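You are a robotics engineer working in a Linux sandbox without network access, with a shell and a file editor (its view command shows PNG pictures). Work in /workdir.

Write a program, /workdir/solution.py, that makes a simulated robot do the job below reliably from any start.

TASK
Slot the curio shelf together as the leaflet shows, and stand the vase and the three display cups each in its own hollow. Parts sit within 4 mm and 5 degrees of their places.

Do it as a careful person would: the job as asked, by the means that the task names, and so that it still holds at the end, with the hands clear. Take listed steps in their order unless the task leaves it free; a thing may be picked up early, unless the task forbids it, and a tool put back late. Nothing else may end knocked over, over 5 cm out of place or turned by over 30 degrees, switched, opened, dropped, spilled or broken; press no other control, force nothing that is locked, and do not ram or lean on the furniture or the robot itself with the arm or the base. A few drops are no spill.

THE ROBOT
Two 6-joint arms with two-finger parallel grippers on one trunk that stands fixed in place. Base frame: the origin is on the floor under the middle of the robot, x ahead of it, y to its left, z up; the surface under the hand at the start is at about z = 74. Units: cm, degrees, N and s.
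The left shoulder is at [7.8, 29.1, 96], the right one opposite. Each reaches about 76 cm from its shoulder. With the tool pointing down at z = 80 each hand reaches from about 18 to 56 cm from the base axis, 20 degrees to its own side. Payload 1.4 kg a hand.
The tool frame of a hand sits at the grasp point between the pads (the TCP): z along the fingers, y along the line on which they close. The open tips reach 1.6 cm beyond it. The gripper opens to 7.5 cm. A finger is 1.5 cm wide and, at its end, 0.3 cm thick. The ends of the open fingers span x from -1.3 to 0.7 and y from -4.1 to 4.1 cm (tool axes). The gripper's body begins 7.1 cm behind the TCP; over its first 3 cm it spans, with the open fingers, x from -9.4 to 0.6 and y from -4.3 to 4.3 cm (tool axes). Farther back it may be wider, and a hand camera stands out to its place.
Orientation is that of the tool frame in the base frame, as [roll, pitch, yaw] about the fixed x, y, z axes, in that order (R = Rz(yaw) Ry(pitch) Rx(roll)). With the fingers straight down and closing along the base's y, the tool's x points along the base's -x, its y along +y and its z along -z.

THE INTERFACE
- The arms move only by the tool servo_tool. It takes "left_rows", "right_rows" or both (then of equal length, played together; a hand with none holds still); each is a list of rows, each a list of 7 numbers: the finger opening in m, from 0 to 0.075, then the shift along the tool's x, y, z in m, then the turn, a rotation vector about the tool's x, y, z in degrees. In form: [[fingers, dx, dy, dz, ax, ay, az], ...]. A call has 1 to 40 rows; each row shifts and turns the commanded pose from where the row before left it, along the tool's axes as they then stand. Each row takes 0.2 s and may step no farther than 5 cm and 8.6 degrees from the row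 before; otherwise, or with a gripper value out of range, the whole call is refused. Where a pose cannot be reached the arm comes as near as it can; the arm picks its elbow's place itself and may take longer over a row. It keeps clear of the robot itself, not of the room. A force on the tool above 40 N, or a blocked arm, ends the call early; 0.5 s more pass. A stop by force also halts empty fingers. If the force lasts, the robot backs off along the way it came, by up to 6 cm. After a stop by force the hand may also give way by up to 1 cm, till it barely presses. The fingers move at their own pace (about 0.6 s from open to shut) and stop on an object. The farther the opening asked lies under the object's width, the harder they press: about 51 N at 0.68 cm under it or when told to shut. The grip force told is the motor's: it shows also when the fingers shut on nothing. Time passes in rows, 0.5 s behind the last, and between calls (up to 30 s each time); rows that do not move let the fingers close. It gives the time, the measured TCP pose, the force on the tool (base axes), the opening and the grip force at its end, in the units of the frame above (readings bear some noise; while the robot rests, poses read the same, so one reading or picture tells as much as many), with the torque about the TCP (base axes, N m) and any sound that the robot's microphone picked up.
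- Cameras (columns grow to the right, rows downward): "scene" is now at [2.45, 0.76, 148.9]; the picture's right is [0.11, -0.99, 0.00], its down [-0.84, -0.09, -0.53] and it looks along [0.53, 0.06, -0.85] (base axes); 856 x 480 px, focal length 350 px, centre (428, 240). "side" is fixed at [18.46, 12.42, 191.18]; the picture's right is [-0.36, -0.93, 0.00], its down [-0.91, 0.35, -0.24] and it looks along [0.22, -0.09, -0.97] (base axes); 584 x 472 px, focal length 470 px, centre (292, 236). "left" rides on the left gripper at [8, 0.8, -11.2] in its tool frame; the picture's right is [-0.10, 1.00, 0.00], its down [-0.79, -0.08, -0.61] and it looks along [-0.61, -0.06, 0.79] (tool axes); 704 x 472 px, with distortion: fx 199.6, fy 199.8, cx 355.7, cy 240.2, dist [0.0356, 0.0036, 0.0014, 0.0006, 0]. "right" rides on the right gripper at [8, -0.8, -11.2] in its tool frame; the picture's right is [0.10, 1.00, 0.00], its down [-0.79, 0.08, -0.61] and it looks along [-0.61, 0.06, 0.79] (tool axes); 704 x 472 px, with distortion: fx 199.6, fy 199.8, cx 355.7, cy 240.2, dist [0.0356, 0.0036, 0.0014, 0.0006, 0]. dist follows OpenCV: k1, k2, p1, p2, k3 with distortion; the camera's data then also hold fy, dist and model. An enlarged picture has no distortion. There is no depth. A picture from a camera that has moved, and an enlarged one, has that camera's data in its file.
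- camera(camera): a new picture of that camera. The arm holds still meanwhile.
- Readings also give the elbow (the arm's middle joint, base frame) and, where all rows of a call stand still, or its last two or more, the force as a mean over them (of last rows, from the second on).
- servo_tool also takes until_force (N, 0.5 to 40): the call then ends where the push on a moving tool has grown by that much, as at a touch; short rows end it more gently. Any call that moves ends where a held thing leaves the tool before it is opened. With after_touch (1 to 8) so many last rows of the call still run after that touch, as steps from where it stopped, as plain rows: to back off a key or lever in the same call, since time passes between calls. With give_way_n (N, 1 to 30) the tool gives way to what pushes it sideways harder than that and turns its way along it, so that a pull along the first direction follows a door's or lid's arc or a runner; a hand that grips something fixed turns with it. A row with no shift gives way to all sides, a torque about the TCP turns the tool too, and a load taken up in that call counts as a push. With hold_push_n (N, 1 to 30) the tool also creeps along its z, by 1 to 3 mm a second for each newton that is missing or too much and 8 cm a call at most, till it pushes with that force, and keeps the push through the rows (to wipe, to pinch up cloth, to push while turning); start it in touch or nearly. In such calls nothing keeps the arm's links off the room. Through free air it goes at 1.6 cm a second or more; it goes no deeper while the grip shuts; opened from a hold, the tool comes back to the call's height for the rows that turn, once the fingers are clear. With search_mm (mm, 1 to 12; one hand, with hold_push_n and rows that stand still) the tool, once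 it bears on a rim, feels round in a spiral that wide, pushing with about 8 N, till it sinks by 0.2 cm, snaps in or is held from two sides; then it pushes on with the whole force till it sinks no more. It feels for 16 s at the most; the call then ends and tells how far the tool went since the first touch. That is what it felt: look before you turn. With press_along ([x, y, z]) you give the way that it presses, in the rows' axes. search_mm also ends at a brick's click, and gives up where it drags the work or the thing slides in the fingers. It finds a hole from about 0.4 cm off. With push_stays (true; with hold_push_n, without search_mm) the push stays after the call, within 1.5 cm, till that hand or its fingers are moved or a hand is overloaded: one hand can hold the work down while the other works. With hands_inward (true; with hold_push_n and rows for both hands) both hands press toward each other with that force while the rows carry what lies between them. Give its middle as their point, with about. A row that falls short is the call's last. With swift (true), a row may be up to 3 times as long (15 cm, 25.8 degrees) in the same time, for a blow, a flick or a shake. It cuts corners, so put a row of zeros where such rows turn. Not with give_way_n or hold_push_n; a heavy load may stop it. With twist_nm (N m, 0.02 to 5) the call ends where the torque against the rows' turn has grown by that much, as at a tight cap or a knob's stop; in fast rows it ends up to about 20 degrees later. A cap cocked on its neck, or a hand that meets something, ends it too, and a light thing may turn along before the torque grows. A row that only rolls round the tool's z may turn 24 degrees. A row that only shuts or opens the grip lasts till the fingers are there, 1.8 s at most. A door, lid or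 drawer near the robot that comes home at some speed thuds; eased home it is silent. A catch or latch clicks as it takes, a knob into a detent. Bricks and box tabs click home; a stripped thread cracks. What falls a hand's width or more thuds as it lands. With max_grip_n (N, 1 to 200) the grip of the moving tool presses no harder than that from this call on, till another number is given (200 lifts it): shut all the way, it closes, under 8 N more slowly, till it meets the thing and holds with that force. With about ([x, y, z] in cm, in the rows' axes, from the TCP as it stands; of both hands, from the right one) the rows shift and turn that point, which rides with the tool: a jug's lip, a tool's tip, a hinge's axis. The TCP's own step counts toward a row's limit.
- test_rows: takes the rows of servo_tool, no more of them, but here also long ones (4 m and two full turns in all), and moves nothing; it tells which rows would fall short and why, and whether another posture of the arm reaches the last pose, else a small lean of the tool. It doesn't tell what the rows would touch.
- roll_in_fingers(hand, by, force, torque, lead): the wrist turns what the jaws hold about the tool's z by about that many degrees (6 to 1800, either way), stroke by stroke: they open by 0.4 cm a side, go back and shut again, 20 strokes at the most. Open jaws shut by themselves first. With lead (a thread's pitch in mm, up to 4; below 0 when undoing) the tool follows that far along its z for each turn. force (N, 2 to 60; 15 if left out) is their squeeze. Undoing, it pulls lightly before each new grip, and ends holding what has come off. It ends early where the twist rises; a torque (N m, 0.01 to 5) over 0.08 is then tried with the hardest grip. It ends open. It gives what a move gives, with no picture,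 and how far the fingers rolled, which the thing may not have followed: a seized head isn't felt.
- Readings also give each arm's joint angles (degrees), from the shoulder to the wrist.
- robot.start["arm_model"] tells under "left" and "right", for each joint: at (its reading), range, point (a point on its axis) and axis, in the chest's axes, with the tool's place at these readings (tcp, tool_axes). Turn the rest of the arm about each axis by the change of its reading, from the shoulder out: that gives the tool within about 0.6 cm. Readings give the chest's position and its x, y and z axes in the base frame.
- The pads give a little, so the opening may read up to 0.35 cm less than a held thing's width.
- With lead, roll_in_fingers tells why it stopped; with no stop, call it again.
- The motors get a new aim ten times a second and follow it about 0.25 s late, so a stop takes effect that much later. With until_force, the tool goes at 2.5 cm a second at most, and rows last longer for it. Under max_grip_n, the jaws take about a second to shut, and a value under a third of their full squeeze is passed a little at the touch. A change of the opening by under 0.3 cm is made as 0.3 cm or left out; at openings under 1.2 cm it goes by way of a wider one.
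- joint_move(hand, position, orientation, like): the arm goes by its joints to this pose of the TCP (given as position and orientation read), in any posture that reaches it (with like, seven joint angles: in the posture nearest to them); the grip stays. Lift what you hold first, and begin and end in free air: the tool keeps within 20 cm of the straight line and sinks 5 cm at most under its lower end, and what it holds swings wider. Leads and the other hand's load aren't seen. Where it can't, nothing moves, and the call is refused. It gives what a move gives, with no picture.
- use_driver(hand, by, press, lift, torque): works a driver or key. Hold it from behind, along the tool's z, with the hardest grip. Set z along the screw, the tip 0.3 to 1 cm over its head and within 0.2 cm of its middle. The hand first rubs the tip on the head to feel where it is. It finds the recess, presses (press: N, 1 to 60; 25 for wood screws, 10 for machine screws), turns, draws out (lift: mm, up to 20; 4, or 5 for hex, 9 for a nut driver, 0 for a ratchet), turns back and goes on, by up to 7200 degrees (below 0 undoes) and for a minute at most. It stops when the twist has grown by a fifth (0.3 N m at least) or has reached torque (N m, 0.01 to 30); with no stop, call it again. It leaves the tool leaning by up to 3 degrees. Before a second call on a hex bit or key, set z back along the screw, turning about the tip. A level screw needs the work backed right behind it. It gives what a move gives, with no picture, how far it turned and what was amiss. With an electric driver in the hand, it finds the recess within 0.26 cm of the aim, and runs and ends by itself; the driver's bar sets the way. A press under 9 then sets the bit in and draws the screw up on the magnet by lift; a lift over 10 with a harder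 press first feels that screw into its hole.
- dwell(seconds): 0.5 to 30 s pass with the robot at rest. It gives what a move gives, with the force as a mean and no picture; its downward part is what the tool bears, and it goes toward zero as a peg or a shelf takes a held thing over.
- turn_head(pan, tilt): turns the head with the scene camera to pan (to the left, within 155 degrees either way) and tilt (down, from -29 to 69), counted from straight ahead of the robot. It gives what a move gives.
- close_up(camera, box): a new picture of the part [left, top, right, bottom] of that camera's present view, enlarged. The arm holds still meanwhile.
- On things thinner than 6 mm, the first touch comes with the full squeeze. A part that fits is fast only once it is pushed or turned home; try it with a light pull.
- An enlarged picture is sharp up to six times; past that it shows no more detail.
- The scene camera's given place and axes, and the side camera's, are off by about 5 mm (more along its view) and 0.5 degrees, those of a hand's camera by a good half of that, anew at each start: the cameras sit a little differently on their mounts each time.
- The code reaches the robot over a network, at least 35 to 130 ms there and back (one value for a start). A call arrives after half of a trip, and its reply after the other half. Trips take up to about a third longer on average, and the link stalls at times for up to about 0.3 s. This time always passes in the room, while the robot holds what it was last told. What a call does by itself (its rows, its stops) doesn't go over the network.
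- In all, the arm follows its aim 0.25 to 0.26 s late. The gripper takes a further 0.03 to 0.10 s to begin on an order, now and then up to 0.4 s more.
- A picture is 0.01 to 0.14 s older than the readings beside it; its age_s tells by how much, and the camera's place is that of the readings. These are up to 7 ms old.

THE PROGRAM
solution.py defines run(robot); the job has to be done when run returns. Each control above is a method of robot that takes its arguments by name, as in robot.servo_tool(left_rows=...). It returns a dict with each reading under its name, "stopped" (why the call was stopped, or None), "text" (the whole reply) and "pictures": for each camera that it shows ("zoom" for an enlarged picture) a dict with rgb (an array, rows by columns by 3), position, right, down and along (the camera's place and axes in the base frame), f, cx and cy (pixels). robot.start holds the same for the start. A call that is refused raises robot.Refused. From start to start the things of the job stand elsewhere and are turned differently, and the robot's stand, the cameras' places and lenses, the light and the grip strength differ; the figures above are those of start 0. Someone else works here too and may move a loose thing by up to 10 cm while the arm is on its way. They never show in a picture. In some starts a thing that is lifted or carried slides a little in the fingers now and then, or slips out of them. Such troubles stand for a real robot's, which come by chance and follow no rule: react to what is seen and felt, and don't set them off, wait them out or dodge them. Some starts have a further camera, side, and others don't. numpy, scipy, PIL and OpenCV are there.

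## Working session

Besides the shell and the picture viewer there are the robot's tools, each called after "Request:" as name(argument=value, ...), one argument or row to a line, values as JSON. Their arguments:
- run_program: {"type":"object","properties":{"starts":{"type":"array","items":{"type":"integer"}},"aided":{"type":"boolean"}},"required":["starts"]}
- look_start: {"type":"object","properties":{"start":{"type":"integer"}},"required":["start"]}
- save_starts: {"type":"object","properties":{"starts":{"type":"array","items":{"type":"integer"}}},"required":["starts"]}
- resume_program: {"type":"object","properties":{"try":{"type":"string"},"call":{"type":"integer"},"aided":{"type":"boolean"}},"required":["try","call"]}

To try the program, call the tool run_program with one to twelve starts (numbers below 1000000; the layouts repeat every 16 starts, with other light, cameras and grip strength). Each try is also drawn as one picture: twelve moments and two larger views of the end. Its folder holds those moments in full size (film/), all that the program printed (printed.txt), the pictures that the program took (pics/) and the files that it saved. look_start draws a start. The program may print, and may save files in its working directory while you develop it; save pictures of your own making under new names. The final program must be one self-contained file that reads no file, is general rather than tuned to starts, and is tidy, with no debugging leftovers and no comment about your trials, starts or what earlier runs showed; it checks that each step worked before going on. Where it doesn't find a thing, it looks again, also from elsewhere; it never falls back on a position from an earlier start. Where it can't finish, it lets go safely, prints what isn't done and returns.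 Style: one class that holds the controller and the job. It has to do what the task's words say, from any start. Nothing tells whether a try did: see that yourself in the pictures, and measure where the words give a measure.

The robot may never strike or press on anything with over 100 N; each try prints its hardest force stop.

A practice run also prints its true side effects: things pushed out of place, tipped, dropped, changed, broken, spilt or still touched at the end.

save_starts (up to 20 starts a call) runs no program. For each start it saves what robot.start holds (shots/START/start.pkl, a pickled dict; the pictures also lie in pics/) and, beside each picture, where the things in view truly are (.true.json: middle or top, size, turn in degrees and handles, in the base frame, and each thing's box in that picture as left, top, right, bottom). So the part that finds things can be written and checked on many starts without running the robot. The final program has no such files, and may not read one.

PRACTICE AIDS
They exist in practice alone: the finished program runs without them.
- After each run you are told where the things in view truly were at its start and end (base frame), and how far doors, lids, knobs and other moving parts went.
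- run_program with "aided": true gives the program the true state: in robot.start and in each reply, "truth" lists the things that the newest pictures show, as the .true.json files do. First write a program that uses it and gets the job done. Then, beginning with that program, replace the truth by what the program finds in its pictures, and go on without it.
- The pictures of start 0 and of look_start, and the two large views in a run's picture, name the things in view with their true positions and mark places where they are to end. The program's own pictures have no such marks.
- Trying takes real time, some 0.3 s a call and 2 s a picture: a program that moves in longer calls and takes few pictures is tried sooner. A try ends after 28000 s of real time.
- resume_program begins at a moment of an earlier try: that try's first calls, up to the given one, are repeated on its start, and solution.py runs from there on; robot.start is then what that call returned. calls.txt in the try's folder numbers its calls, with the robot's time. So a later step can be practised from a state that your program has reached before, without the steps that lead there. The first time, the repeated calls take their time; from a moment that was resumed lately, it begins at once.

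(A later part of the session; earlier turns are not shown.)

```bash
cd /workdir; cat src/h_job.py
```

```text
    # ------------------------------------------------------------------ looking

    def look_around(self):
        """Parks the arms, the one that came last first, and surveys the table from the head."""
        for side in list(self.at_work):
            self.park(side)
        if "scene" not in self.local:
            self.note(self.robot.turn_head(pan=0, tilt=57))
            picture = self.robot.camera(camera="scene")["pictures"]["scene"]
            self.lenses["scene"] = make_view("scene", picture)
            self.put("scene", picture_pose(picture))
        self.survey(self.panorama())

    def look_again(self):
        """Surveys the table in the midst of a step, which can go on only if nothing has gone."""
        known, built = set(self.local), dict(self.built)
        self.look_around()
        if known - set(self.local) or built != self.built:
            raise RuntimeError("things aren't where they were")

    def look_from_hands(self, names):
        """Seeks those of these parts that the head doesn't see with the hands' cameras."""
        for side, joints in product(SIDES, VANTAGES):
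            if set(names) - set(self.local) and not self.family(side):
                self.park(OTHER[side])
                self.travel(side, joints)
                view, doubt = self.picture(side, WORK_AREA, 1), self.hand_doubt(side)[0]
                self.best_fit([view], {side: doubt}, side,
                              [self.local[side]] + self.guesses(view, side, 2 * doubt))
                self.find_missing(view, self.table_tints(view))

    def pinched(self, name):
        """Whether a hand holds the part by its two flat faces, which lays them on the pads."""
        return self.parent[name] in SIDES and self.arms[self.parent[name]].grip.width == THICKNESS

    def prior(self, name):
        """How far a part may be from where the model has it, if nothing has happened to it."""
        if self.pinched(name):
            return levered(PINCHED, self.local[name][:3, 3]) + SLIPPERY * (name in BOARDS)
        if self.parent[name] in SIDES or name in self.strays:
            return HELD
        return SEATED if self.parent[name] else STILL if name == "plinth" else LYING

    def look(self, side, name, around=None):
        """Fits the hand, a part and all else in sight to a new picture from that hand; with
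        further points to show around the part, also to those of the head and a watching hand."""
        points = carry(self.pose(name), SHAPES[name].cloud)
        points = points if around is None else np.vstack([points, around])
        points = (points + 3 * np.vstack([np.eye(3), -np.eye(3)])[:, None]).reshape(-1, 3)
        views = [self.picture(side, points, 2)]
        if around is not None:
            views.append(self.picture("scene", points, 5))
            if OTHER[side] in self.at_work and not self.family(OTHER[side]):
                views.append(self.picture(OTHER[side], points, 5))
        return self.observe(views, side, name)

    def observe(self, views, side, name):
        """Fits the model to these views, and learns from it where the hands truly are."""
        hands = {s: self.hand_doubt(s)[0] for s in SIDES
                 if s in [self.parent[name]] + [self.parent[view.camera] for view in views]}
        for step, part in self.built.items():
            self.local[part] = seat(step)
        priors = {**hands, **{n: self.prior(n) for n in self.parts() if n != "leaflet"},
                  "scene": HEAD_PLAY}
        result = self.best_fit(views, priors, side,
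                               [self.local[side]] + self.guesses(views[0], side, 2 * hands[side]))
        if self.pinched(name):
            swung = levered(SWUNG, self.local[name][:3, 3])
            result = self.refit(views, priors, name, result, swung, 0.03)
        racked = self.parent[name] == "rack" and name not in self.strays
        result = self.pursue(views, priors, "rack" if racked else name, result)
        clear = self.agreement(result, [name]) > FOUND
        if clear and self.pinched(name) and self.parent[name] == side:
            self.centre_camera(side, name)
        for s in hands:
            self.learn_hand(s, result.covariance[s])
        if clear and name in BOARDS and any(self.turn_over(view, name) for view in views):
            raise RuntimeError(f"the {name} is the other way up")
        return result

    def pursue(self, views, priors, name, result):
        """Seeks a part ever farther off, as long as the pictures agree poorly with it."""
        held = self.parent[name] in SIDES
        wider = SLID if held else UNSEATED if self.parent[name] or name in self.strays else NUDGED
        searches = [(wider, 0.85 if held else 0.65), (5 * wider, 0.55)]
        if name in BOARDS:
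            searches.append((wider + stretched(4 * self.local[name][:3, 0]), 0.66))
        if name in self.strays:
            sight = unit(carry(inv(self.pivot(name)), self.pose("scene")[:3, 3])[0])
            searches.append((wider + stretched(1.5 * sight), 0.66))
        priors = {**priors, name: priors[name] + wider / 9}
        for doubt, enough in searches:
            if self.agreement(result, [name]) < enough:
                result = self.refit(views, priors, name, result, doubt, 0.1)
        return result

    def face_normal(self, name):
        """The normal of a flat part's faces, in its parent's frame."""
        return self.local[name][:3, 0 if name in UPRIGHTS else 2]

    def centre_camera(self, side, name):
        """Places a hand's camera on its mount so that it sees a pinched part midway."""
        normal = self.face_normal(name)
        aside = shift(y=-normal @ self.local[name][:3, 3] / normal[1])
        for rider in (name, f"{side} camera"):
            self.local[rider] = aside @ self.local[rider]
        self.local[side] = self.local[side] @ inv(aside)

    # ------------------------------------------------------------------ handling

    def grip_miss(self, side, name):
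        """Looks how the hand stands off its grip on a part, in the axes of that grip."""
        result = self.look(side, name, NO_POINTS if self.parent[name] in SIDES else None)
        base, least = self.parent[name], FOUND if name in BOARDS else FOUND - 0.1
        if (self.belied(result, name) or self.belied(result, base)
                or self.agreement(result, self.family(base or name)) < least):
            raise RuntimeError(f"the {name} isn't where it was")
        return offset(SAME, inv(self.pose(name) @ self.arms[side].grip.pose) @ self.pose(side))

    def approach(self, side, name, grip):
        """Brings a hand into a grip on a part, where it lies or where the other hand holds it."""
        arm = self.arms[side]
        arm.grip, arm.opening = grip, grip.opening
        standoff = 3 if name in BOARDS and self.parent[name] not in SIDES else 4.5
        above = self.headroom(side, name, grip)
        for attempt in range(6):
            hand = self.pose(name) @ grip.pose
            self.move(side, shift(z=above) @ hand @ shift(z=-standoff), hand[:3, 2])
            miss = self.grip_miss(side, name)
            aligned = norm(miss[:2]) < 0.2 + 0.04 * attempt and norm(miss[3:]) < 1.2 * DEGREE
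            if aligned and not above:
                break
            above = 0
        for _ in range(2):
            self.glide(side, -miss[2] * self.pose(side)[:3, 2])
            miss = self.grip_miss(side, name)
            if miss[2] > -0.3:
                break
        if miss[2] < -0.75:
            raise RuntimeError(f"the {side} hand doesn't get to the {name}")

    def take(self, side, name, grip):
        """Shuts a hand on a part, which then lies midway between the pads."""
        self.approach(side, name, grip)
        self.set_fingers(side, 0, max_grip_n=20 if name in VESSELS else 200)
        if not self.holds(side):
            raise RuntimeError(f"the {side} hand has no hold of the {name}")
        self.strays.pop(name, None)
        self.lead = FIRST_LEAD
        self.attach(name, side)
        if self.pinched(name):
            normal = self.face_normal(name)
            flush = twist([0, 0, 0, *np.cross(normal, Y * np.sign(normal[1]))])
            self.local[name] = flush @ self.local[name]
        self.local[name] = shift(y=-(self.local[name] @ grip.pose)[1, 3]) @ self.local[name]

    def let_go(self, side):
        """Opens the hand and draws it back along its fingers."""
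        self.set_fingers(side, self.arms[side].grip.opening)
        self.glide(side, -5 * self.pose(side)[:3, 2], speed=0.9)

    def check_hold(self, side, name):
        """Looks how a part sits in the fingers."""
        if not self.holds(side) or self.belied(self.look(side, name), name):
            raise RuntimeError(f"the {name} isn't in the {side} hand as it should be")

    def pick(self, side, name, grip):
        """Takes a part up from where it lies."""
        self.park(OTHER[side])
        self.take(side, name, grip)
        self.glide(side, 4 * Z)
        self.check_hold(side, name)

    def draw_out(self, side, name, hook):
        """Drags a board by its hollow toward the middle of the table."""
        way = 5 * unit(np.r_[HANDY - self.pose(name)[:2, 3], 0])
        self.park(OTHER[side])
        self.approach(side, name, hook)
        self.glide(side, -0.6 * Z)
        self.glide(side, way - 0.4 * Z)
        self.let_go(side)
        self.local[name] = shift(*way) @ self.local[name]

    def hand_over(self, name, plan):
        """Passes a part to the other hand, in the grip that the plan has for it."""
        giver, taker = plan.side, OTHER[plan.side]
        hand = plan.meeting @ inv(self.local[name])
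        self.move(giver, hand, hand[:3, 2])
        self.check_hold(giver, name)
        self.take(taker, name, plan.next_grip)
        self.let_go(giver)
        self.park(giver)
        self.check_hold(taker, name)

    def target(self, step):
        """Where a step's part has to go, given how the parts under it stand."""
        kind, x, z, below = STEPS[step]
        shifts = [np.zeros(3)] * (not below)
        for k in below:
            contact = np.array([STEPS[k][1] if kind in BOARDS else x, 0, z + 0.7])
            shifts.append(carry(self.local[self.built[k]] @ inv(seat(k)), contact)[0] - contact)
        return self.pose("plinth") @ shift(*np.mean(shifts, 0)) @ seat(step)

    def miss(self, side, name, target, under):
        """Looks where a part's feet are against their places, and how the part leans."""
        shown = [carry(self.pose(n), SHAPES[n].cloud) for n in under if n != "plinth"]
        result = self.look(side, name, np.vstack([carry(target(), SHAPES[name].cloud), *shown]))
        if self.belied(result, name) or under and self.belied(result, *self.family(under[0])):
            raise RuntimeError(f"the {name} or its place isn't where it should be")
        gaps = carry(self.pose(name), feet(name)) - carry(target(), feet(name))
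        return SimpleNamespace(gaps=gaps, leaning=lean(inv(target()) @ self.pose(name)),
                               aside=norm(gaps[:, :2], axis=1).max(), above=gaps[:, 2].max())

    def press(self, side, name, gaps, force, entered):
        """Leads a part down, working it to and fro and bearing on it, most on its higher foot.
        One that hasn't entered is also led toward its place. For an upright the shoulder and
        elbow keep out of the sway, as their friction would hop it out of its slot."""
        points, time = carry(self.pose(name), feet(name)), np.linspace(0, 1, 31)
        middle, half = points.mean(0), (points[0] - points[1]) / 2
        length = max(norm(half), 3)
        home = -np.r_[gaps.mean(0), np.cross(half, gaps[0] - gaps[1]) / 2 / length ** 2]
        home *= [0, 0, 1, 0, 0, 0] if entered else [1, 1, 1, 0, 0, 1]
        sway = np.zeros((len(time), 6))
        sway[:, [0, 1, 5]] = np.c_[np.cos(6 * np.pi * time), np.sin(6 * np.pi * time),
                                   np.sin(4 * np.pi * time) / 2 / length]
        sway *= 0.3 * np.sqrt(np.abs(np.sin(np.pi * time)))[:, None]
        turns = self.joint_turns(side, middle, np.outer(np.minimum(2 * time, 1), home))
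        turns += self.joint_turns(side, middle, sway, CALM_ELBOW if name in BOARDS else STILL_ELBOW)
        share = np.clip(3 * (gaps[0, 2] - gaps[1, 2]), -1, 1) * min(1, 30 / force / length)
        self.bear_down(side, turns, middle + share * half, force)

    def watch(self, side, name):
        """Points the free hand's camera at the part that the other hand holds."""
        hand = self.watching_pose(side, name)
        if hand is not None:
            self.move(side, hand, hand[:3, 2])
            self.look(side, name)

    def line_up(self, side, name, target, under, entry):
        """Brings a held part to rest just over where it enters; gives its height, if it does."""
        for attempt in range(6):
            hover = shift(*self.lead, entry + (0.6 if attempt else 2.5)) @ target()
            self.move(side, hover @ self.present_grip(name).pose, -Z)
            miss = self.miss(side, name, target, under)
            aside = norm(miss.gaps[:, :2] - self.lead, axis=1).max()
            straight = name in VESSELS or miss.leaning < 1 + 0.2 * attempt
            if attempt and straight and aside < 0.1 + 0.03 * attempt:
                break
            if under and not attempt:
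                self.watch(OTHER[side], name)
        return miss.gaps[:, 2].mean() if aside < (0.4 if under else 1.5) else None

    def lower(self, side, name, target, under):
        """Lowers a held part onto its target; tells whether it went down."""
        entry = 0 if not under else HOLLOW_DEPTH if name in VESSELS else TENON
        height = self.line_up(side, name, target, under, entry)
        if height is None:
            self.glide(side, 3 * Z)
            return False
        self.sink(side, carry(self.pose(name), feet(name)).mean(0), height - entry + 0.55)
        miss = landing = self.miss(side, name, target, under)
        if not under:
            return miss.above < 0.8
        for force in () if name in VESSELS else (3, 6, 10):
            entered = miss.above < entry - 0.25
            if miss.above < 0.3 or miss.aside > (0.9 if entered else 0.6 - 0.06 * force):
                break
            self.press(side, name, miss.gaps, force, entered)
            miss = self.miss(side, name, target, under)
        if miss.above < 0.6 and miss.aside < (0.27 if name in VESSELS else 0.9):
            return True
        self.lead = np.clip(self.lead - 0.7 * landing.gaps.mean(0)[:2] + self.rng.normal(0, 0.1, 2),
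                            -0.6, 0.6)
        self.lift_off(side, name, target)
        return False

    def lift_off(self, side, name, target):
        """Sets a part straight about its higher foot, so that nothing wedges, and lifts it."""
        pivot = max(carry(self.pose(name), feet(name)), key=lambda point: point[2])
        straight = offset(self.pose(name), target()) * [0, 0, 0, 1, 1, 0]
        lifted = straight + [0, 0, 3, 0, 0, 0]
        turns = self.joint_turns(side, pivot, np.array([np.zeros(6), straight, lifted]))
        self.play(side, paced(SIDES[side], self.arms[side].aim + turns, 0.4), trust=1)

    def place(self, name, base, target, below=()):
        """Tries to put a held part at the pose that `target` gives; tells whether it sits there."""
        side, under = self.parent[name], [base, *below] if base else []
        ends = target() @ symmetries(name)
        costs = self.placing_costs(side, name, ends, [self.present_grip(name)], base)
        self.local[name] = self.local[name] @ inv(symmetries(name)[costs.argmin()])
        if not self.lower(side, name, target, under):
            self.park(OTHER[side])
            self.misses += 1
            if self.misses > 2:
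                self.arms[side].snags.append(self.pose(side))
            return False
        self.misses = 0
        self.put(name, inv(self.pose(base)) @ target(), base)
        self.let_go(side)
        miss = self.miss(side, name, target, under)
        sits = miss.aside <= 0.35 and np.abs(miss.gaps[:, 2]).max() <= 0.3 and miss.leaning <= 4.5
        if base and not sits:
            self.strays[name] = self.pose(name)
            raise RuntimeError(f"the {name} doesn't sit right")
        return True

    def move_aside(self, name, shunned=()):
        """Brings a part from an awkward spot to one near the robot. If no grip gets at it, it is
        drawn out, or the part that blocks it is moved instead, or an arm stretches for it."""
        if self.parent[name] not in SIDES:
            if way := self.easiest(name, GRIPS[name]):
                self.pick(way[0], name, way[1])
            elif way := name in HOOKS and self.easiest(name, HOOKS[name]):
                self.draw_out(way[0], name, way[1])
                return self.look_again()
            elif other := self.blocker(name):
                return self.move_aside(other, [name])
            elif way := self.easiest(name, GRIPS[name], stretch=1.2):
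                self.pick(way[0], name, way[1])
            else:
                raise RuntimeError(f"the {name} is out of reach")
        for _ in range(3):
            base, spot = self.free_spot(name, shunned)
            if self.place(name, base, lambda: self.pose(base) @ spot):
                return self.look_again()
        raise RuntimeError(f"the {name} can't be put down")

    def waiting(self, names):
        """Those of these parts that are found and not yet built in."""
        return [name for name in names if name in self.local and name not in self.built.values()]

    def do_step(self, step):
        """Brings the part of one of the leaflet's steps to its place. Another part that is in a
        hand, or that this one would block, is first put aside."""
        self.look_from_hands(["plinth", *parts_for(step)])
        if step in self.built:
            return
        names = self.waiting(parts_for(step))
        if not names or "plinth" not in self.local:
            raise RuntimeError(f"the {'plinth' if names else STEPS[step][0]} is nowhere to be seen")
        held = [n for n in self.waiting(GRIPS) if self.parent[n] in SIDES]
        coming = placed(self.target(step), SHAPES[names[0]].solids)
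        for name in held or self.waiting(GRIPS):
            if name not in names and (held or self.gets_blocked(name, coming)):
                self.move_aside(name)
        target, below = partial(self.target, step), [self.built[k] for k in STEPS[step][3]]
        name = min(names, key=lambda n: (n not in held, n not in self.strays,
                                         self.plan(n, target()).cost))
        for move in range(10):
            plan = self.plan(name, target())
            if np.isinf(plan.cost) or (move == 0 and plan.cost > DETOUR_COST):
                self.move_aside(name)
            elif self.parent[name] not in SIDES:
                self.pick(plan.side, name, plan.grip)
            elif plan.next_grip:
                self.hand_over(name, plan)
            elif self.place(name, "plinth", target, below):
                self.built[step] = name
                for arm in self.arms.values():
                    arm.snags.clear()
                return
        raise RuntimeError(f"the {name} doesn't get into its place")

    def back_off(self):
        """Draws both hands away from the work, with what they still hold."""
        for side in sorted(SIDES, key=self.family):
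            arm = self.arms[side]
            if side in self.at_work:
                arm.snags.append(self.pose(side))
            if self.family(side) and self.holds(side):
                self.glide(side, 3 * Z)
                continue
            for name in self.family(side):
                self.lose(name)
            if arm.grip and side in self.at_work:
                self.let_go(side)

    def work(self):
        """Does the steps in their order, till a last look shows them all done."""
        tries, troubled = np.zeros(len(STEPS)), False
        for _ in range(4 * len(STEPS)):
            try:
                if troubled:
                    self.back_off()
                self.look_around()
                steps = [step for step in self.ready_steps() if tries[step] < MOST_TRIES]
                if not steps:
                    return
                tries[steps[0]] += 1
                self.do_step(steps[0])
                tries, troubled = np.minimum(tries, MOST_TRIES - 1), False
            except (RuntimeError, self.robot.Refused) as trouble:
                print(f"Setback: {trouble}.")
                troubled = True

    def clear_hand(self, side):
        """Sets down what a hand still holds, and parks the arm."""
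        for name in self.family(side):
            with suppress(RuntimeError, self.robot.Refused):
                self.move_aside(name)
        with suppress(RuntimeError, self.robot.Refused):
            self.park(side)

    def run(self):
        self.work()
        for side in sorted(SIDES, key=self.family):
            self.clear_hand(side)
        if self.open_steps():
            print("Not in place:", ", ".join(STEPS[step][0] for step in self.open_steps()))


def run(robot):
    CurioShelfJob(robot).run()
```

```bash
cd /workdir; cat src/g_plan.py; cat src/f_arms.py
```

```text
    # ------------------------------------------------------------------ planning

    def arm_balls(self, side, joints, opening):
        """The centres of balls that fill the hand, the forearm and the wrist, at true angles."""
        frames = self.stand(side) @ arm_frames(SIDES[side], joints)
        elbow, forearm_end = (frames[..., k, None, :3, 3] for k in (2, 3))
        return np.concatenate([carry(frames[..., -1, :, :], hand_balls(opening)),
                               elbow + np.linspace(0, 1, 5)[:, None] * (forearm_end - elbow),
                               carry(frames[..., 3, :, :], WRIST_BALLS)], -2)

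    def strain(self, side, hands, slack=0):
        """The joint angles for hand poses, and a cost that grows toward the arm's limits."""
        joints, spare = self.true_joints(side, hands)
        margin = np.minimum(joints - LOWEST, HIGHEST - joints).min(-1)
        cost = (np.exp((9 - np.maximum(margin, 9)) / 6) + 3 * np.exp(-np.maximum(spare, 0) / 2)
                + np.maximum(-spare, 0))
        return joints, np.where((margin > 9) & (spare + slack > 0.2), cost, np.inf)

    def awkwardness(self, side, parts, holds, obstacles, stations):
        """For each part pose and grip, the cost of working there; endless where the arm can't."""
        hands = parts[:, None] @ [g.pose for g in holds]
        up, back, slack = np.transpose(stations)
        joints, costs = self.strain(side, shift(z=up) @ hands[:, :, None] @ shift(z=-back), slack)
        costs = costs.max(-1)
        apart = [offset(snag, hands) / np.repeat([15, 15 * DEGREE], 3)
                 for snag in self.arms[side].snags]
        costs += 1.5 * sum(np.exp(-dot(step, step)) for step in apart) ** 2
        reached = np.nonzero(np.isfinite(costs))
        openings = np.array([[g.opening] for g in holds])[reached[1]]
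        balls = self.arm_balls(side, joints[reached], openings)
        gaps = clearance(balls, obstacles, 7.5) - ARM_RADII
        crowding = (np.maximum(1 - gaps.min(1) / ARM_MARGINS, 0) ** 2).sum(1)
        costs[reached] += np.where((gaps / ARM_MARGINS).min((1, 2)) > 0.15, crowding, np.inf)
        return costs

    def taking_costs(self, name, holds, extra=(), without=(), stretch=0):
        """For each hand, the cost of taking a part where it lies by each of these grips; also
        with extra solids about, without some other parts, or with so much more reach."""
        stations, costs = np.add(TAKING_LOW if name in BOARDS else TAKING, stretch * Z), {}
        for side in SIDES:
            obstacles = self.obstacles(side, [name, *without]) + list(extra)
            reaching = self.awkwardness(side, self.pose(name)[None], holds, obstacles, stations)[0]
            costs[side] = reaching + [g.cost for g in holds]
        return costs

    def easiest(self, name, holds, **changes):
        """The hand and the grip among these that get at a part best, if any does."""
        costs = self.taking_costs(name, holds, **changes)
        side = min(SIDES, key=lambda side: costs[side].min())
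        return (side, holds[costs[side].argmin()]) if np.isfinite(costs[side].min()) else None

    def gets_blocked(self, name, solids):
        """Whether these solids, once there, would keep the hands from a part."""
        return self.easiest(name, GRIPS[name]) and not self.easiest(name, GRIPS[name], extra=solids)

    def blocker(self, name):
        """A part that the hands can take, and without which they would get at this one."""
        return next((other for other in self.waiting(GRIPS)
                     if self.easiest(name, GRIPS[name], without=[other])
                     and self.easiest(other, GRIPS[other])), None)

    def headroom(self, side, name, grip):
        """From how high over its way a hand can take a first look at a part that it is to take."""
        part, obstacles = self.pose(name)[None], self.obstacles(side, [name])
        for up in [] if self.parent[name] in SIDES else [5, 2.5]:
            stations = [(up, 4.5, 3), (up, 7.5, 4)]
            if np.isfinite(self.awkwardness(side, part, [grip], obstacles, stations)):
                return up
        return 0

    def placing_costs(self, side, name, poses, holds, slotted):
        """For each of these poses of a part and each grip, the cost of putting it there."""
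        return self.awkwardness(side, poses, holds, self.obstacles(side, [name]),
                                SLOTTING if slotted and name not in VESSELS else SETTING_DOWN)

    def present_grip(self, name):
        """The grip in which a hand holds a part, as last seen. A vessel is let lean a little
        where that keeps the hand's camera higher than its foot."""
        pose, foot = inv(self.local[name]), shift(*feet(name)[0])
        if name in VESSELS:
            camera = carry(inv(foot) @ pose, BALL_CENTRES[-1])[0, 2] - BALL_RADII[-1, 0]
            pose = foot @ turn(pose[:3, 1], np.clip(4.4 * (1 - camera), 0, 10)) @ inv(foot) @ pose
        return regripped(self.arms[self.parent[name]].grip, pose)

    def watching_pose(self, side, name):
        """Where a free hand best sees the other one's part, across that one's line of sight."""
        spot = shift(*carry(self.pose(name), feet(name)).mean(0))
        obstacles = padded(self.obstacles(side, ()) + self.arm_solids(OTHER[side]), 4)
        costs = self.awkwardness(side, spot[None], WATCHES, obstacles, [(0, 0, 0), (0, 3, 0)])[0]
        points = carry(self.pose(name), SHAPES[name].cloud)
        blinds = self.blinds(f"{side} camera", [name])
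        sight = unit((spot - self.pose(f"{OTHER[side]} camera"))[:3, 3])
        for k in np.flatnonzero(np.isfinite(costs)):
            eye = (WATCHES[k].pose @ CAMERA_MOUNTS[side])[:3, 3]
            costs[k] += (4 * (unit(eye) @ sight) ** 2 + norm(eye) / 25
                         + 4 * hidden(spot[:3, 3] + eye, points, blinds).mean())
        return spot @ WATCHES[costs.argmin()].pose if np.isfinite(costs.min()) else None

    def rest_options(self, name):
        """Sets of poses in which a held part can be put aside, the best first: their base, the
        poses, and a cost for crowding. As a last resort it is set down the way it hangs."""
        if name in UPRIGHTS and "rack" in self.local:
            seats = np.array([pose for _, base, pose in self.seats_for(name) if base == "rack"])
            poses = self.pose("rack") @ seats.reshape(-1, 1, 4, 4) @ symmetries(name)
            yield "rack", poses.reshape(-1, 4, 4), 0
        cloud, obstacles = SHAPES[name].cloud, self.obstacles(self.parent[name], [name])
        room = cv2.distanceTransform(self.bare, cv2.DIST_L2, 3)
        ground = TABLE_GRID[::2, ::2][room[::2, ::2] > 2.5]
        ground = ground[np.argsort(norm(ground[:, :2] - HANDY, axis=1))[:400]]
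        spots = (shift(*ground.T)[:, None] @ turn(Z, np.arange(0, 360, 15))).reshape(-1, 4, 4)
        hanging = turn(Y, 180) @ self.local[name]
        for rest in safe_rests(name) + [shift(z=-carry(hanging, cloud)[:, 2].min()) @ hanging]:
            poses = spots @ rest
            points = carry(poses, cloud)
            gaps = np.minimum(lookup(room, (points - TABLE_GRID[0, 0])[..., 1::-1]),
                              clearance(points, obstacles[1:], 4)).min(1)
            yield None, poses[gaps > 1.2], (4 - gaps[gaps > 1.2]) ** 2 / 3

    def free_spot(self, name, shunned):
        """Where a hand best puts its part aside, well away from the shunned parts: the rack or
        the table, and the pose there."""
        side, grip = self.parent[name], self.present_grip(name)
        for base, poses, crowding in self.rest_options(name):
            for other in shunned:
                crowding += np.maximum(20 - norm((poses - self.pose(other))[:, :2, 3], axis=1), 0)
            costs = (self.placing_costs(side, name, poses, [grip], base)[:, 0]
                     + norm(poses[:, :2, 3] - HANDY, axis=1) / 15 + crowding)
            spots = []
            while len(spots) < 10 and np.isfinite(costs).any():
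                best = poses[costs.argmin()]
                spots.append((costs.min() + 2 * min(self.onward_cost(name, best), 20), best))
                apart, angle = norm(offset(best, poses).reshape(-1, 2, 3), axis=2).T
                costs[apart < 7 if name in VESSELS else angle < 0.4] = np.inf
            if spots:
                return base, inv(self.pose(base)) @ min(spots, key=lambda spot: spot[0])[1]
        raise RuntimeError(f"there is no free spot for the {name}")

    def onward_cost(self, name, pose):
        """The cost of bringing a held part to its place, once it has been put down here."""
        steps = [step for step in self.open_steps() if name in parts_for(step)]
        if not steps or "plinth" not in self.local:
            return 0
        held = self.local[name], self.parent[name]
        self.put(name, pose)
        cost = self.plan(name, self.pose("plinth") @ seat(steps[0])).cost
        self.put(name, *held)
        return cost

    def meeting(self, name, side, given, taken):
        """The cheapest pose of a part at which it can pass from this hand to the other."""
        count, rng = 1200, np.random.default_rng(1)
        turns = rng.normal(0, 1.6, (count, 3))
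        parts = twist(np.c_[rng.uniform((28, -14, 88), (42, 14, 108), (count, 3)), turns])
        arms = (side, given), (OTHER[side], taken)
        ways = [self.strain(s, parts[:, None] @ g.pose @ shift(z=[0, -7])) for s, g in arms]
        costs = sum(cost.max(1) + ((joints[:, 0, 4:] - [90, 0]) ** 2).sum(1) / 130 ** 2
                    for joints, cost in ways) + (parts[:, 2, 3] - 88) / 25
        best = np.argsort(costs)[:40]
        ours, theirs = [self.arm_balls(s, joints[best], g.opening)
                        for (s, g), (joints, _) in zip(arms, ways)]
        obstacles = self.obstacles(side, [name])
        gaps = [clearance(balls, obstacles, 10) for balls in (ours, theirs)]
        gaps += [norm(a[:, 0, -7:, None] - b[:, 0, None], axis=-1) - ARM_RADII[-1]
                 for a, b in ((ours, theirs), (theirs, ours))]
        gap = (np.hstack(gaps) - ARM_RADII).min((1, 2))
        costs = costs[best] + np.where(gap > 2.5, np.maximum(1 - gap / 6, 0) * 2, np.inf)
        return costs.min(), parts[best[costs.argmin()]]

    def plan(self, name, target):
        """The best way to bring a part to its target: the hand and grip that take it or hold
        it, and for a hand-over the other hand's grip and the pose at which they meet."""
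        holds, holder = GRIPS[name], self.parent[name]
        if holder in SIDES:
            firsts, taking = [self.present_grip(name)], {holder: np.zeros(1)}
        else:
            firsts, taking = holds, self.taking_costs(name, holds)
        plans, ends = [], target @ symmetries(name)

        def placing(side, candidates):
            return self.placing_costs(side, name, ends, candidates, True).min(0)

        def promising(cost):
            return cost + HAND_OVER_COST + LEAST_MEETING_COST < min(plan.cost for plan in plans)

        for side, costs in taking.items():
            costs = costs + placing(side, firsts)
            plans.append(SimpleNamespace(cost=costs.min(), side=side, grip=firsts[costs.argmin()],
                                         next_grip=None))
        for side, costs in taking.items():
            if not promising(costs.min()):
                continue
            some = np.argsort(costs)[:min(40, np.isfinite(costs).sum())]
            onward = [g.cost for g in holds] + placing(OTHER[side], holds)
            pairs = costs[some, None] + clashes([firsts[k] for k in some], holds) + onward
            for i, k in zip(*np.unravel_index(np.argsort(pairs, None)[:150], pairs.shape)):
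                if promising(pairs[i, k]):
                    cost, where = self.meeting(name, side, firsts[some[i]], holds[k])
                    plans.append(SimpleNamespace(
                        cost=pairs[i, k] + HAND_OVER_COST + cost, side=side, grip=firsts[some[i]],
                        next_grip=holds[k], meeting=where))
        return min(plans, key=lambda plan: plan.cost)

    def waypoints(self, side, joints):
        """Joint angles above and behind these, by which an arm can come or go."""
        arm = self.arms[side]
        upward = (PARKED - joints) * [0, 1, 1, 1, 0, 0]
        raised = joints + np.outer([0, 0.12, 0.25, 0.5, 1], upward)
        tool = self.hand_model(side, joints, arm.bias)
        shifts = np.array([(0, 0, 6), (0, 0, 13), (0, 0, 22), (-8, 0, 3), (-15, 0, 7),
                           (0, 9 * arm.sign, 5), -10 * tool[:3, 2]])
        moved, costs = self.strain(side, shift(*shifts.T) @ tool)
        return np.vstack([raised, moved[np.isfinite(costs)] - arm.bias[:6]])

    def path(self, side, goal):
        """Corners, in joint angles, of a short way to the goal that keeps well clear of things."""
        arm, cargo = self.arms[side], self.cargo(side)
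        obstacles = self.obstacles(side, self.family(side)) + self.arm_solids(OTHER[side])

        def cost(starts, ends):
            joints = np.linspace(*np.broadcast_arrays(starts, ends), 20, axis=-2)
            tools = self.hand_model(side, joints, arm.bias)
            balls = self.arm_balls(side, joints + arm.bias[:6], self.reading[f"{side}_width"])
            gaps = np.minimum((clearance(balls, obstacles, 9) - ARM_RADII).min(-1),
                              clearance(carry(tools, cargo), obstacles, 5).min(-1, initial=5))
            length = norm((ends - starts) * [1, 1, 0.7, 0.5, 0.4, 0.3], axis=-1)
            crowding = (np.maximum(4.5 - gaps, 0) ** 4).mean(-1) / 3
            return length * (1 + crowding) + 500 * (gaps < 0).sum(-1)

        firsts, lasts = self.waypoints(side, arm.aim), self.waypoints(side, goal)
        total = cost(arm.aim, firsts)[:, None] + cost(lasts, goal) + cost(firsts[:, None], lasts)
        first, last = np.unravel_index(total.argmin(), total.shape)
        return [arm.aim, firsts[first], lasts[last], goal]

    # ------------------------------------------------------------------ the arms

    def new_arm(self, side):
        """An arm's state: its readings, the readings aimed at, the angles commanded for that and
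        the way in which each joint last turned; its grip; the poses at which it had setbacks;
        and what the pictures have told of its biases."""
        joints = np.delete(self.reading[f"{side}_joint angles"], 2)
        return SimpleNamespace(sign=SIDES[side], joints=joints, aim=joints, command=joints,
                               way=np.zeros(6), run_up=np.zeros(6), opening=WIDE_OPEN, grip=None,
                               snags=[], bias=np.zeros(len(BIAS_DOUBT)), doubt=BIAS_DOUBT.copy())

    @staticmethod
    def joint_errors(side, joints, bias):
        """By how much the joints truly stand off these readings."""
        frames = arm_frames(SIDES[side], joints)
        centre = carry(frames[..., -1, :, :], HAND_CENTRE[None])[..., 0, :]
        levers = jacobian(SIDES[side], frames, centre)[..., 2] / DEGREE
        return bias[..., :6] + bias[..., 6:12] * levers

    def hand_model(self, side, joints, bias):
        """Where the hand truly is at these readings."""
        angles = joints + self.joint_errors(side, joints, bias)
        tool = arm_frames(SIDES[side], angles)[..., -1, :, :]
        trim = np.broadcast_to(bias[..., 15:], tool.shape[:-2] + (6,))
        return nudged(shift(*bias[..., 12:15].T) @ self.chest @ tool, trim)

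    def update_hand(self, side):
        self.put(side, self.hand_model(side, self.arms[side].joints, self.arms[side].bias))

    def hand_doubt(self, side):
        """The covariance of the hand's pose, and how that pose hangs on the arm's biases."""
        arm, step = self.arms[side], 1e-4
        varied = self.hand_model(side, arm.joints, arm.bias + step * np.eye(len(arm.bias)))
        slopes = offset(self.hand_model(side, arm.joints, arm.bias), varied).T / step
        return slopes @ arm.doubt @ slopes.T, slopes

    def learn_hand(self, side, covariance):
        """Takes the hand's pose, as just fitted to pictures, into the arm's biases."""
        arm, (expected, slopes) = self.arms[side], self.hand_doubt(side)
        gain = arm.doubt @ slopes.T @ inv(expected)
        arm.bias += gain @ offset(self.hand_model(side, arm.joints, arm.bias), self.pose(side))
        arm.bias[15:] += offset(self.hand_model(side, arm.joints, arm.bias), self.pose(side))
        arm.doubt -= gain @ (expected - covariance) @ gain.T
        arm.doubt[15:, 15:] += HAND_PLAY / 6

    def stand(self, side):
        """The frame from which the arm truly works."""
        return shift(*self.arms[side].bias[12:15]) @ self.chest

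    def links(self, side):
        """The frames behind the arm's joints, as they stand."""
        arm = self.arms[side]
        return self.stand(side) @ arm_frames(arm.sign, arm.joints + arm.bias[:6])

    def true_joints(self, side, hands):
        """The true joint angles for these poses of the hand, and the reach left over."""
        bias = self.arms[side].bias
        return arm_joints(SIDES[side], inv(self.stand(side)) @ nudged(hands, -bias[15:]),
                          LEAST_BEND + max(bias[2], 0))

    def joints_for(self, side, hands):
        """The readings at which the hand is truly at these poses, or as near as it gets."""
        joints = wanted = self.true_joints(side, hands)[0]
        for _ in range(2):
            joints = wanted - self.joint_errors(side, joints, self.arms[side].bias)
        return np.clip(joints, LOWEST + 2, HIGHEST - 2)

    def note(self, reply):
        """Takes the readings of a reply into the model."""
        self.reading = reply
        for side, arm in self.arms.items():
            arm.joints = np.delete(reply[f"{side}_joint angles"], 2)
            self.update_hand(side)

    def send(self, side, aims, rest, friction=1, **options):
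        """Leads an arm through these readings, commanding ahead of them by the joints' friction.
        Tells why it stopped short, if it did."""
        arm = self.arms[side]
        commands = [arm.command]
        if side not in self.at_work:
            self.at_work.insert(0, side)
        for aim in aims:
            way = friction * np.clip(arm.way + (aim - arm.aim) / 0.1, -1, 1)
            command = commands[-1] + aim - arm.aim + FRICTION * (way - arm.way)
            command = np.clip(command, *COMMAND_RANGE)
            step = offset(*arm_frames(arm.sign, np.array([commands[-1], command]))[:, -1])
            parts = 1 + int(max(norm(step[:3]) / 4.5, norm(step[3:]) / (8 * DEGREE)))
            commands += list(np.linspace(commands[-1], command, parts + 1)[1:])
            arm.aim, arm.way, arm.command = aim, way, command
        tools = arm_frames(arm.sign, np.array(commands + commands[-1:] * rest))[:, -1]
        steps = untwist(inv(tools[:-1]) @ tools[1:]).round(9)
        rows = np.c_[np.full(len(steps), arm.opening), steps] / np.repeat([100, DEGREE], [4, 3])
        for end in range((len(rows) - 1) % 40 + 1, len(rows) + 1, 40):
            self.note(self.robot.servo_tool(**{f"{side}_rows": rows[max(end - 40, 0):end].tolist()},
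                                            **options))
            if self.reading["stopped"] or "out of reach" in self.reading["text"]:
                arm.aim, arm.command, arm.way = arm.joints, arm.joints, np.zeros(6)
                return self.reading["stopped"] or "out of reach"
        return None

    def play(self, side, aims, rest=3, trust=0.0, **options):
        """Moves an arm through these readings; if it meets something, it goes back a little.

        This share of what the readings lag at the end is allowed for from then on."""
        arm = self.arms[side]
        trail = np.vstack([arm.aim, *aims])
        reason = self.send(side, aims, rest, **options)
        if not reason:
            arm.aim = arm.aim + trust * (arm.joints - arm.aim)
            return
        trail = trail[norm(trail - arm.joints, axis=1).argmin()::-1]
        if len(trail) > 1 and (self.holds(side) or not self.family(side)):
            places = arm_frames(arm.sign, trail)[:, -1, :3, 3]
            near = np.cumsum(norm(np.diff(places, axis=0), axis=1)) < 5
            self.send(side, paced(arm.sign, [arm.aim, *trail[1:2 + near.sum()]], 1), 2)
        raise RuntimeError(f"the {side} arm stopped: {reason}")

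    def set_fingers(self, side, opening, **options):
        """Opens or shuts the fingers, a second time if a stop comes in between."""
        self.arms[side].opening = opening
        if self.send(side, [], 2, **options):
            self.play(side, [], 2, **options)

    def holds(self, side):
        return abs(self.reading[f"{side}_width"] - self.arms[side].grip.width) < 0.7

    def follow(self, side, motions):
        """The readings that move the hand from where it is aimed, the first motion being none."""
        arm = self.arms[side]
        line = self.joints_for(side, motions @ self.hand_model(side, arm.aim, arm.bias))
        return line + arm.aim - line[0]

    def glide(self, side, way, speed=0.7, trust=1.0):
        """Shifts the hand in a straight line."""
        line = self.follow(side, shift(*np.outer(way, np.linspace(0, 1, 5))))
        self.play(side, paced(SIDES[side], line, speed), trust=trust)

    def slopes(self, side, point):
        """The twist of a point that the hand carries for one degree of each joint."""
        return jacobian(SIDES[side], self.links(side), point)

    def sink(self, side, point, depth):
        """Lowers a point without turning any joint back, which friction would make inexact."""
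        arm, leeway = self.arms[side], np.r_[0.03, 0.03, 0.1, np.radians([0.5, 0.5, 0.25])]
        slopes = self.slopes(side, point) / leeway
        turns, _ = nnls(slopes.T * arm.way, np.r_[-depth * Z, 0, 0, 0] / leeway)
        self.play(side, paced(arm.sign, [arm.aim, arm.aim + turns * arm.way], 0.4))

    def joint_turns(self, side, point, twists, reluctance=CALM_ELBOW):
        """The joints' turns for small twists about a point; reluctant joints do less of them."""
        leeway = np.r_[0.1, 0.1, 0.06, np.radians([1, 1, 0.5])]
        slopes = self.slopes(side, point) / leeway
        return twists / leeway @ slopes.T @ inv(slopes @ slopes.T + np.diag(reluctance))

    def bear_down(self, side, turns, point, force):
        """Plays small turns of the joints while a force down on a point grows, then relaxes."""
        arm, time = self.arms[side], np.linspace(0, 1, len(turns))[:, None]
        give = -self.slopes(side, point)[:, 2] / DEGREE / STIFFNESS
        give *= min(force, 8 / np.abs(give).max())
        lag = np.minimum(4 * time, 1) * (arm.joints - arm.aim)
        self.play(side, arm.aim + turns + lag + time * give)
        self.play(side, paced(arm.sign, [arm.aim, arm.joints], 2), trust=1, friction=0)

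    def run_up(self, side, goal, before):
        """Readings near `before` from which every joint has some way to turn to the goal.

        They are chosen so that the fingertips and the load swing least. A joint keeps its side
        if it can, so that a second approach takes out what friction left of the first."""
        arm = self.arms[side]
        sides = np.array(list(product((1, -1), repeat=6)))
        options = goal + sides * np.maximum(np.abs(before - goal), RUN_UP)
        points = np.vstack([FINGERTIP * Z, self.cargo(side)])
        places = carry(arm_frames(arm.sign, np.vstack([before, options]))[:, -1], points)
        swing = norm((places[1:] - places[0]) * [1, 1, 0.6], axis=-1).max(1)
        best = np.argmin(swing + 0.3 * (sides != arm.run_up).any(1)
                         + 2 * np.clip(sides * (goal - before) / RUN_UP, 0, 1).sum(1))
        arm.run_up = sides[best]
        return options[best]

    def move(self, side, hand, way):
        """Brings the hand to rest at a pose, heading this way."""
        arm = self.arms[side]
        far = np.abs(self.joints_for(side, hand) - arm.aim).max() > 12
        if far:
            arm.run_up = np.zeros(6)
            arm.bias[15:] = arm.doubt[15:] = arm.doubt[:, 15:] = 0
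            arm.doubt[15:, 15:] = HAND_PLAY
        goal, before = self.joints_for(side, shift(*np.outer(way, [0, -2.5])) @ hand)
        before = self.run_up(side, goal, before)
        corners = self.path(side, before) if far else [arm.aim, before]
        run_in = before + (1 - np.linspace(1, 0, 9)[:, None] ** 2) * (goal - before)
        self.play(side, np.vstack([paced(arm.sign, corners, 2.8), run_in]),
                  trust=1 if far else 0.75)

    def travel(self, side, joints):
        self.play(side, paced(SIDES[side], self.path(side, joints), 3), trust=1)

    def park(self, side):
        """Lifts an arm out of the way and out of the head's view."""
        if side in self.at_work:
            self.travel(side, PARKED)
            self.at_work.remove(side)
```

```bash
cd /workdir; python ev2.py 035 2>&1 | grep -E "^== (128|129)" | cut -c1-1800; cat devjob.py
```

```text
== 128 8 S built 0 strays {}; 48(PL u5) S built 1 strays {}; 90(PL u4) S built 2 strays {}; 140(PR tall upR) S built 3 strays {}; 142(TL medium board) *medium shelf board at [30.9 20.4 74.6] -85.0 was [31.5 29.3 74.6]; 153 TOSS medium board [36.23 31.85 99.67] up 0.01; 153 !! call 154 [heard: thud] [-41.8, -18.3, 0.0, 146.6, 16.7, 16.4, 107.2] [0.3, -10.8, 0.0, 75.1, 50.7, 90.5, -0.4]; 153 *medium shelf board at [50.3 43.1 0.6] 20.0 was [12.2 28.8 52.9]; 153 !! call 155 [heard: thud] [-41.8, -18.3, 0.0, 146.6, 16.7, 16.4, 107.2] [0.3, -10.9, 0.0, 75.2, 50.7, 90.5, -0.4]; 161 S missing [medium board] built 3 strays {}; 161 !medium board is nowhere to be seen.; 181 S missing [medium board] built 3 strays {}; 181 !medium board is nowhere to be seen.; 201 S missing [medium board] built 3 strays {}; 201 !medium board is nowhere to be seen.; 221 S missing [medium board] built 3 strays {}; 221 !medium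 board is nowhere to be seen.; 241 S missing [medium board] built 3 strays {}; 241 !medium board is nowhere to be seen.; 261 S missing [medium board] built 3 strays {}; 269(TL medium board) !medium board isnt where it was.; 276 S missing [medium board] built 3 strays {}; 309(PL vase) S missing [medium board] built 4 strays {}; 309 !medium board is nowhere to be seen.; 329 S missing [medium board] built 4 strays {}; 329 Not in place: medium board, blue cup, short upright, long board, yellow cup, short upright, short upright, short board, red cup
== 129 8 S built 0 strays {}; 52(PL u4) S built 1 strays {}; 94(PR u2) S built 2 strays {}; 132(PR tall upR) S built 3 strays {}; 141(TL medium board) !! call 142 [stopped in row 6 (left hand): the held thing left the tool; the commanded pose is now the measured one] [23.8, 9.6, 0.0, 124.7, 35.2, 77.5, -74.2] [0.0, -10.8, 0.0, 73.6, 50.4, 90.3, 0.1]; 141 !left arm stopped: stopped in row 6 (left hand): the held thing left the tool; the commanded pose is now the measured one.; 149 S built 3 strays {medium board: ([37.1, 14.7, 75.1], 0.97, [([36.8, 14.8, 75.5], 15)])}; 203(PR medium board) S built 4 strays {}; 216(TL blue cup) TOSS blue cup [35.02 26.58 86.19] up 0.34; 224 S built 4 strays {blue cup: ([33.8, 36.3, 75.5], -1.0, [([33.6, 36.4, 75.5], 180)])}; 273(PR blue cup) S built 5 strays {}; 306(PL vase) S built 6 strays {}; 360(PL u1) S built 7 strays {}; 415(PR long board) S built 8 strays {}; 423(TL yellow cup) *display cup at [41.7 34.8 75.5] 75.0 was [41.1 35.1 75.5]; 428 TOSS yellow cup [42.54 24.72 86.31] up -0.45; 428 !! call 429 [heard: thud] [36.5, 34.5, 0.0, 131.6, -2.1, 154.7, -92.5] [0.5, -11.5, 0.0, 76.5, 46.5, 90.2, -0.2]; 436 S built 8 strays {yellow cup: ([44.8, 27.8, 75.5], 1.0, [([44.6, 28.1, 75.5], 0)])}; 471(PL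 yellow cup) S built 9 strays {}; 526(PL u3) S built 10 strays {}; 588(PL u5) S built 11 strays {}; 601(TL short board) TOSS short board [37.14 34.27 87.54] up -0.30; 601 !! call 602 [heard: thud, thud] [29.7, 22.0, 0.0, 136.3, 31.8, 162.1, -91.0] [0.4, -10.5, 0.0, 73.4, 51.3, 91.1, -0.7]; 609 S missing [short board] built 11 strays {}; 609 !short board is nowhere to be seen.; 629 S missing [short board] built 11 strays {}; 629 !short board is nowhere to be seen.; 649 S missing [short board] built 11 strays {}; 649 !short board is nowhere to 
"""dev harness: logs, truth comparison, state snapshots (replay with rp.py)"""
import pickle,time,traceback,copy
from job import *
import job,cfg
Trouble=RuntimeError
np.set_printoptions(precision=2,suppress=True,linewidth=200)
TRUE={'plinth':'shelf plinth','long board':'long shelf board','medium board':'medium shelf board','short board':'short shelf board','vase':'bud vase','tall upright':'tall upright'}
class Proxy:
    def __init__(s,r): s._r=r; s.start=r.start; s.Refused=r.Refused; s.n=0; s.truth=[]; s.pics=[]; s.real=0; s.seen={}; s.busy=()
    def __getattr__(s,k):
        def f(**a):
            s.n+=1; t=time.time(); r=getattr(s._r,k)(**a); s.real+=time.time()-t
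            if r.get('truth'):
                s.truth=r['truth']
                for t in s.truth:
                    c=np.array(t['centre']); old=s.seen.setdefault(t['name'],[])
                    if old and min(norm(c-o) for o in old)>.6 and t['name'] not in s.busy: print('   ** call',s.n,t['name'],'at',c,t.get('yaw'),'nearest known',min(old,key=lambda o:norm(c-o))) if s.n>12 else 0
                    if not old or min(norm(c-o) for o in old)>.6: old.append(c)
            if k=='close_up': s.pics.append(s.n)
            if r.get('stopped') or 'out of reach' in r['text'] or 'sound' in r['text'] or 'heard' in r['text'] or 'leant' in r['text']: print('   !! call',s.n,[l for l in r['text'].split('\n') if not l.startswith(('left_','right_','chest','head','time','stops so','left joints','right joints'))],r.get('left_joint angles'),r.get('right_joint angles'))
            return r
        return f
class Dev(CurioShelfJob):
    def state(s): return copy.deepcopy({k:({a:b for a,b in v.items() if a not in('pictures','truth')} if k=='reading' else v) for k,v in vars(s).items() if k not in('robot','lenses','log','t0')})
    def say(s,*a): print('[%d %.0fs]'%(s.robot.n,s.reading['time']),*a,flush=True)
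    def tname(s,n): return TRUE.get(n,'display cup' if 'cup' in n else n[:13])
    def survey(s,view):
        s.log.append(dict(n=s.robot.n,state=s.state(),survey=(cv2.imencode('.jpg',view.rgb,[1,97])[1],view.f,view.centre+.5),truth=s.robot.truth)); t=time.time(); super().survey(view); s.log[-1]['after']=dict(s.local); e={}
        for n in s.parts():
            T=s.true(n)
            if T is not None and n in BOARDS+UPRIGHTS+VESSELS+['plinth']: e[n]=s.pose(n)[:3,3]-T[:3,3]
        m=np.median(list(e.values()),0) if e else 0
        s.say('SURVEY %.0fs'%(time.time()-t),'missing',[n for n in SHAPES if n not in s.local],'built',len(s.built),'strays',{n:(s.pose(n)[:3,3].round(1).tolist(),round(float(s.pose(n)[2,2]),2),[(t['centre'],t.get('tilt')) for t in s.robot.truth if t['name']==s.tname(n) and norm(t['centre']-s.pose(n)[:3,3])<6]) for n in s.strays if n in s.local},'off',{n:(v-m).round(1).tolist() for n,v in e.items() if norm(v-m)>.8})
        pickle.dump(s.log,open('log.pkl','wb'))
    def true(s,n):
        k=s.tname(n); c=[t for t in s.robot.truth if t['name']==k]
        if not c: return None
        t=min(c,key=lambda t:norm(t['centre']-s.pose(n)[:3,3])); return shift(*t['centre'])@turn(Z,t.get('yaw',0))
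    def observe(s,views,side,name,*a,**k):
        s.log.append(dict(n=s.robot.n,state=s.state(),pics=list(zip(s.robot.pics[-len(views):],[v.camera for v in views])),args=(side,name,*a),kw=k,truth=s.robot.truth))
        h=s.pose(side); l=s.local[name]; t=time.time(); r=super().observe(views,side,name,*a,**k); d=offset(h,s.pose(side)); e=offset(l,s.local[name]); s.log[-1]['after']=dict(s.local)
        out='  look %s %s ag %.2f/%.2f hand %s %.1f° part %s %.1f°'%(side[0],name,s.agreement(r,[name]),s.agreement(r),d[:3],norm(d[3:])/DEGREE,e[:3],norm(e[3:])/DEGREE)
        T,P=s.true(name),s.true('plinth')
        if T is not None and len(views)>1:
            if P is not None: s.P=P[:3,3]
            if hasattr(s,'P'): out+=' err %s'%rotate(inv(s.pose('plinth')),(s.pose(name)[:3,3]-s.pose('plinth')[:3,3])-(T[:3,3]-s.P))
            if P is not None and name not in VESSELS: out+=' yaw %.1f'%((heading(inv(s.pose('plinth'))@s.pose(name))-heading(inv(P)@T)+90)%180-90)
        s.say(out); return r
    def miss(s,side,name,target,below):
        m=super().miss(side,name,target,below); print('        miss %.2f above %s lean %.1f  at %s'%(m.aside,m.gaps[:,2],m.leaning,m.gaps.mean(0)[:2])); return m
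    def watch(s,side,name): s.say('  watch',side); super().watch(side,name)
    def draw_out(s,side,name,hook): s.say('DRAW',side,name); super().draw_out(side,name,hook)
    def press(s,side,name,gaps,force,entered): s.say('  press',force,'in' if entered else 'RIM'); super().press(side,name,gaps,force,entered)
    def take(s,side,name,grip):
        s.robot.busy=(); s.say('TAKE',side,name,'w',grip.width,'at',grip.pose[:3,3],'q',s.joints_for(side,s.pose(name)@grip.pose).round()); 
        if s.parent[name] in SIDES: s.robot.busy=(s.tname(name),)
        super().take(side,name,grip); s.robot.busy=(s.tname(name),); s.say('  width',s.reading[side+'_width'],s.reading[side+'_gripper_force'])
    def pick(s,side,name,grip):
        if name in s.dropped or not any(k in name for k in cfg.KINDS.split(',')) or s.luck.random()>=cfg.DROP: return super().pick(side,name,grip)
        if getattr(cfg,'TOSS',0): return s.toss(side,name,grip)
        s.dropped.add(name); s.park(OTHER[side]); s.take(side,name,grip); h=s.luck.uniform(*cfg.HEIGHT); s.glide(side,h*Z); s.say('DROP',name,'%.1f'%h)
        s.set_fingers(side,min(grip.width+.8,7.5)); s.glide(side,1.5*Z); s.robot.busy=(); raise Trouble('test drop')
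    def toss(s,side,name,grip):
        s.dropped.add(name); super().pick(side,name,grip); N=6000; g=s.present_grip(name); g=regripped(g,inv(s.local[name]))
        R=Rotation.random(N,random_state=int(s.luck.integers(1e6))).as_rotvec(); lo,hi=cfg.HEIGHT if name in BOARDS else cfg.CUP_HEIGHT
        P=twist(np.c_[s.luck.uniform((32,-12,0),(44,36,0),(N,3)),R]); P=shift(z=TABLE+s.luck.uniform(lo,hi)-carry(P,SHAPES[name].cloud)[...,2].min(1))@P
        H=P@g.pose; ok=(H[:,2,2]<.35)&(np.abs(H[:,2,1])<.6); P=P[ok]
        c=s.awkwardness(side,P,[g],s.obstacles(side,[name]),[(0,0,0),(0,5,0)])[:,0]+cfg.TOSS*6*P[:,2,2]+s.luck.uniform(0,2,len(P))
        gap=clearance(carry(P,SHAPES[name].cloud)*[1,1,0]+Z*(TABLE+1),s.solids([name]),6).min(1); c+=2*(6-gap) if name in VESSELS else (6-gap)/2
        H=P[c.argmin()]@g.pose; s.move(side,H,H[:3,2]); s.say('TOSS',name,s.pose(name)[:3,3],'up %.2f'%s.pose(name)[2,2])
        s.set_fingers(side,7.5 if grip.width>2 else grip.opening); s.robot.busy=(); raise Trouble('test drop')
    def turn_over(s,view,name):
        r=super().turn_over(view,name)
        if r: s.say('TURNED OVER',name,view.camera,'up %.2f'%s.pose(name)[2,2])
        return r
    def holds(s,side): return super().holds(side) and s.arms[side].opening==0
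    def ready_steps(s): return [k for k in super().ready_steps() if k<cfg.STEPS_MAX]
    def hand_over(s,name,plan): s.say('HANDOVER',name,plan.meeting[:3,3],'cost %.1f'%plan.cost); super().hand_over(name,plan)
    def place(s,name,base,*a): s.say('PLACE',s.parent[name],name,'on',base); r=super().place(name,base,*a); s.say('  placed' if r else '  NOT IN','real %.0fs robot %.0fs'%(time.time()-s.t0,s.robot.real)); return r
    def do_step(s,step,*a):
        s.log.append(dict(n=s.robot.n,state=s.state(),step=step)); return super().do_step(step,*a)
def run(robot):
    j=Dev(Proxy(robot)); j.log=[]; j.dropped=set(); j.luck=np.random.default_rng(int(abs(robot.start["left_position"][0])*1e4)+int(robot.start["pictures"]["scene"]["rgb"].sum())); j.t0=time.time()
    try: j.run()
    except Exception: traceback.print_exc(limit=-4,file=__import__('sys').stdout)
    j.say('END real %.0fs'%(time.time()-j.t0)); pickle.dump(j.log,open('log.pkl','wb'))
```

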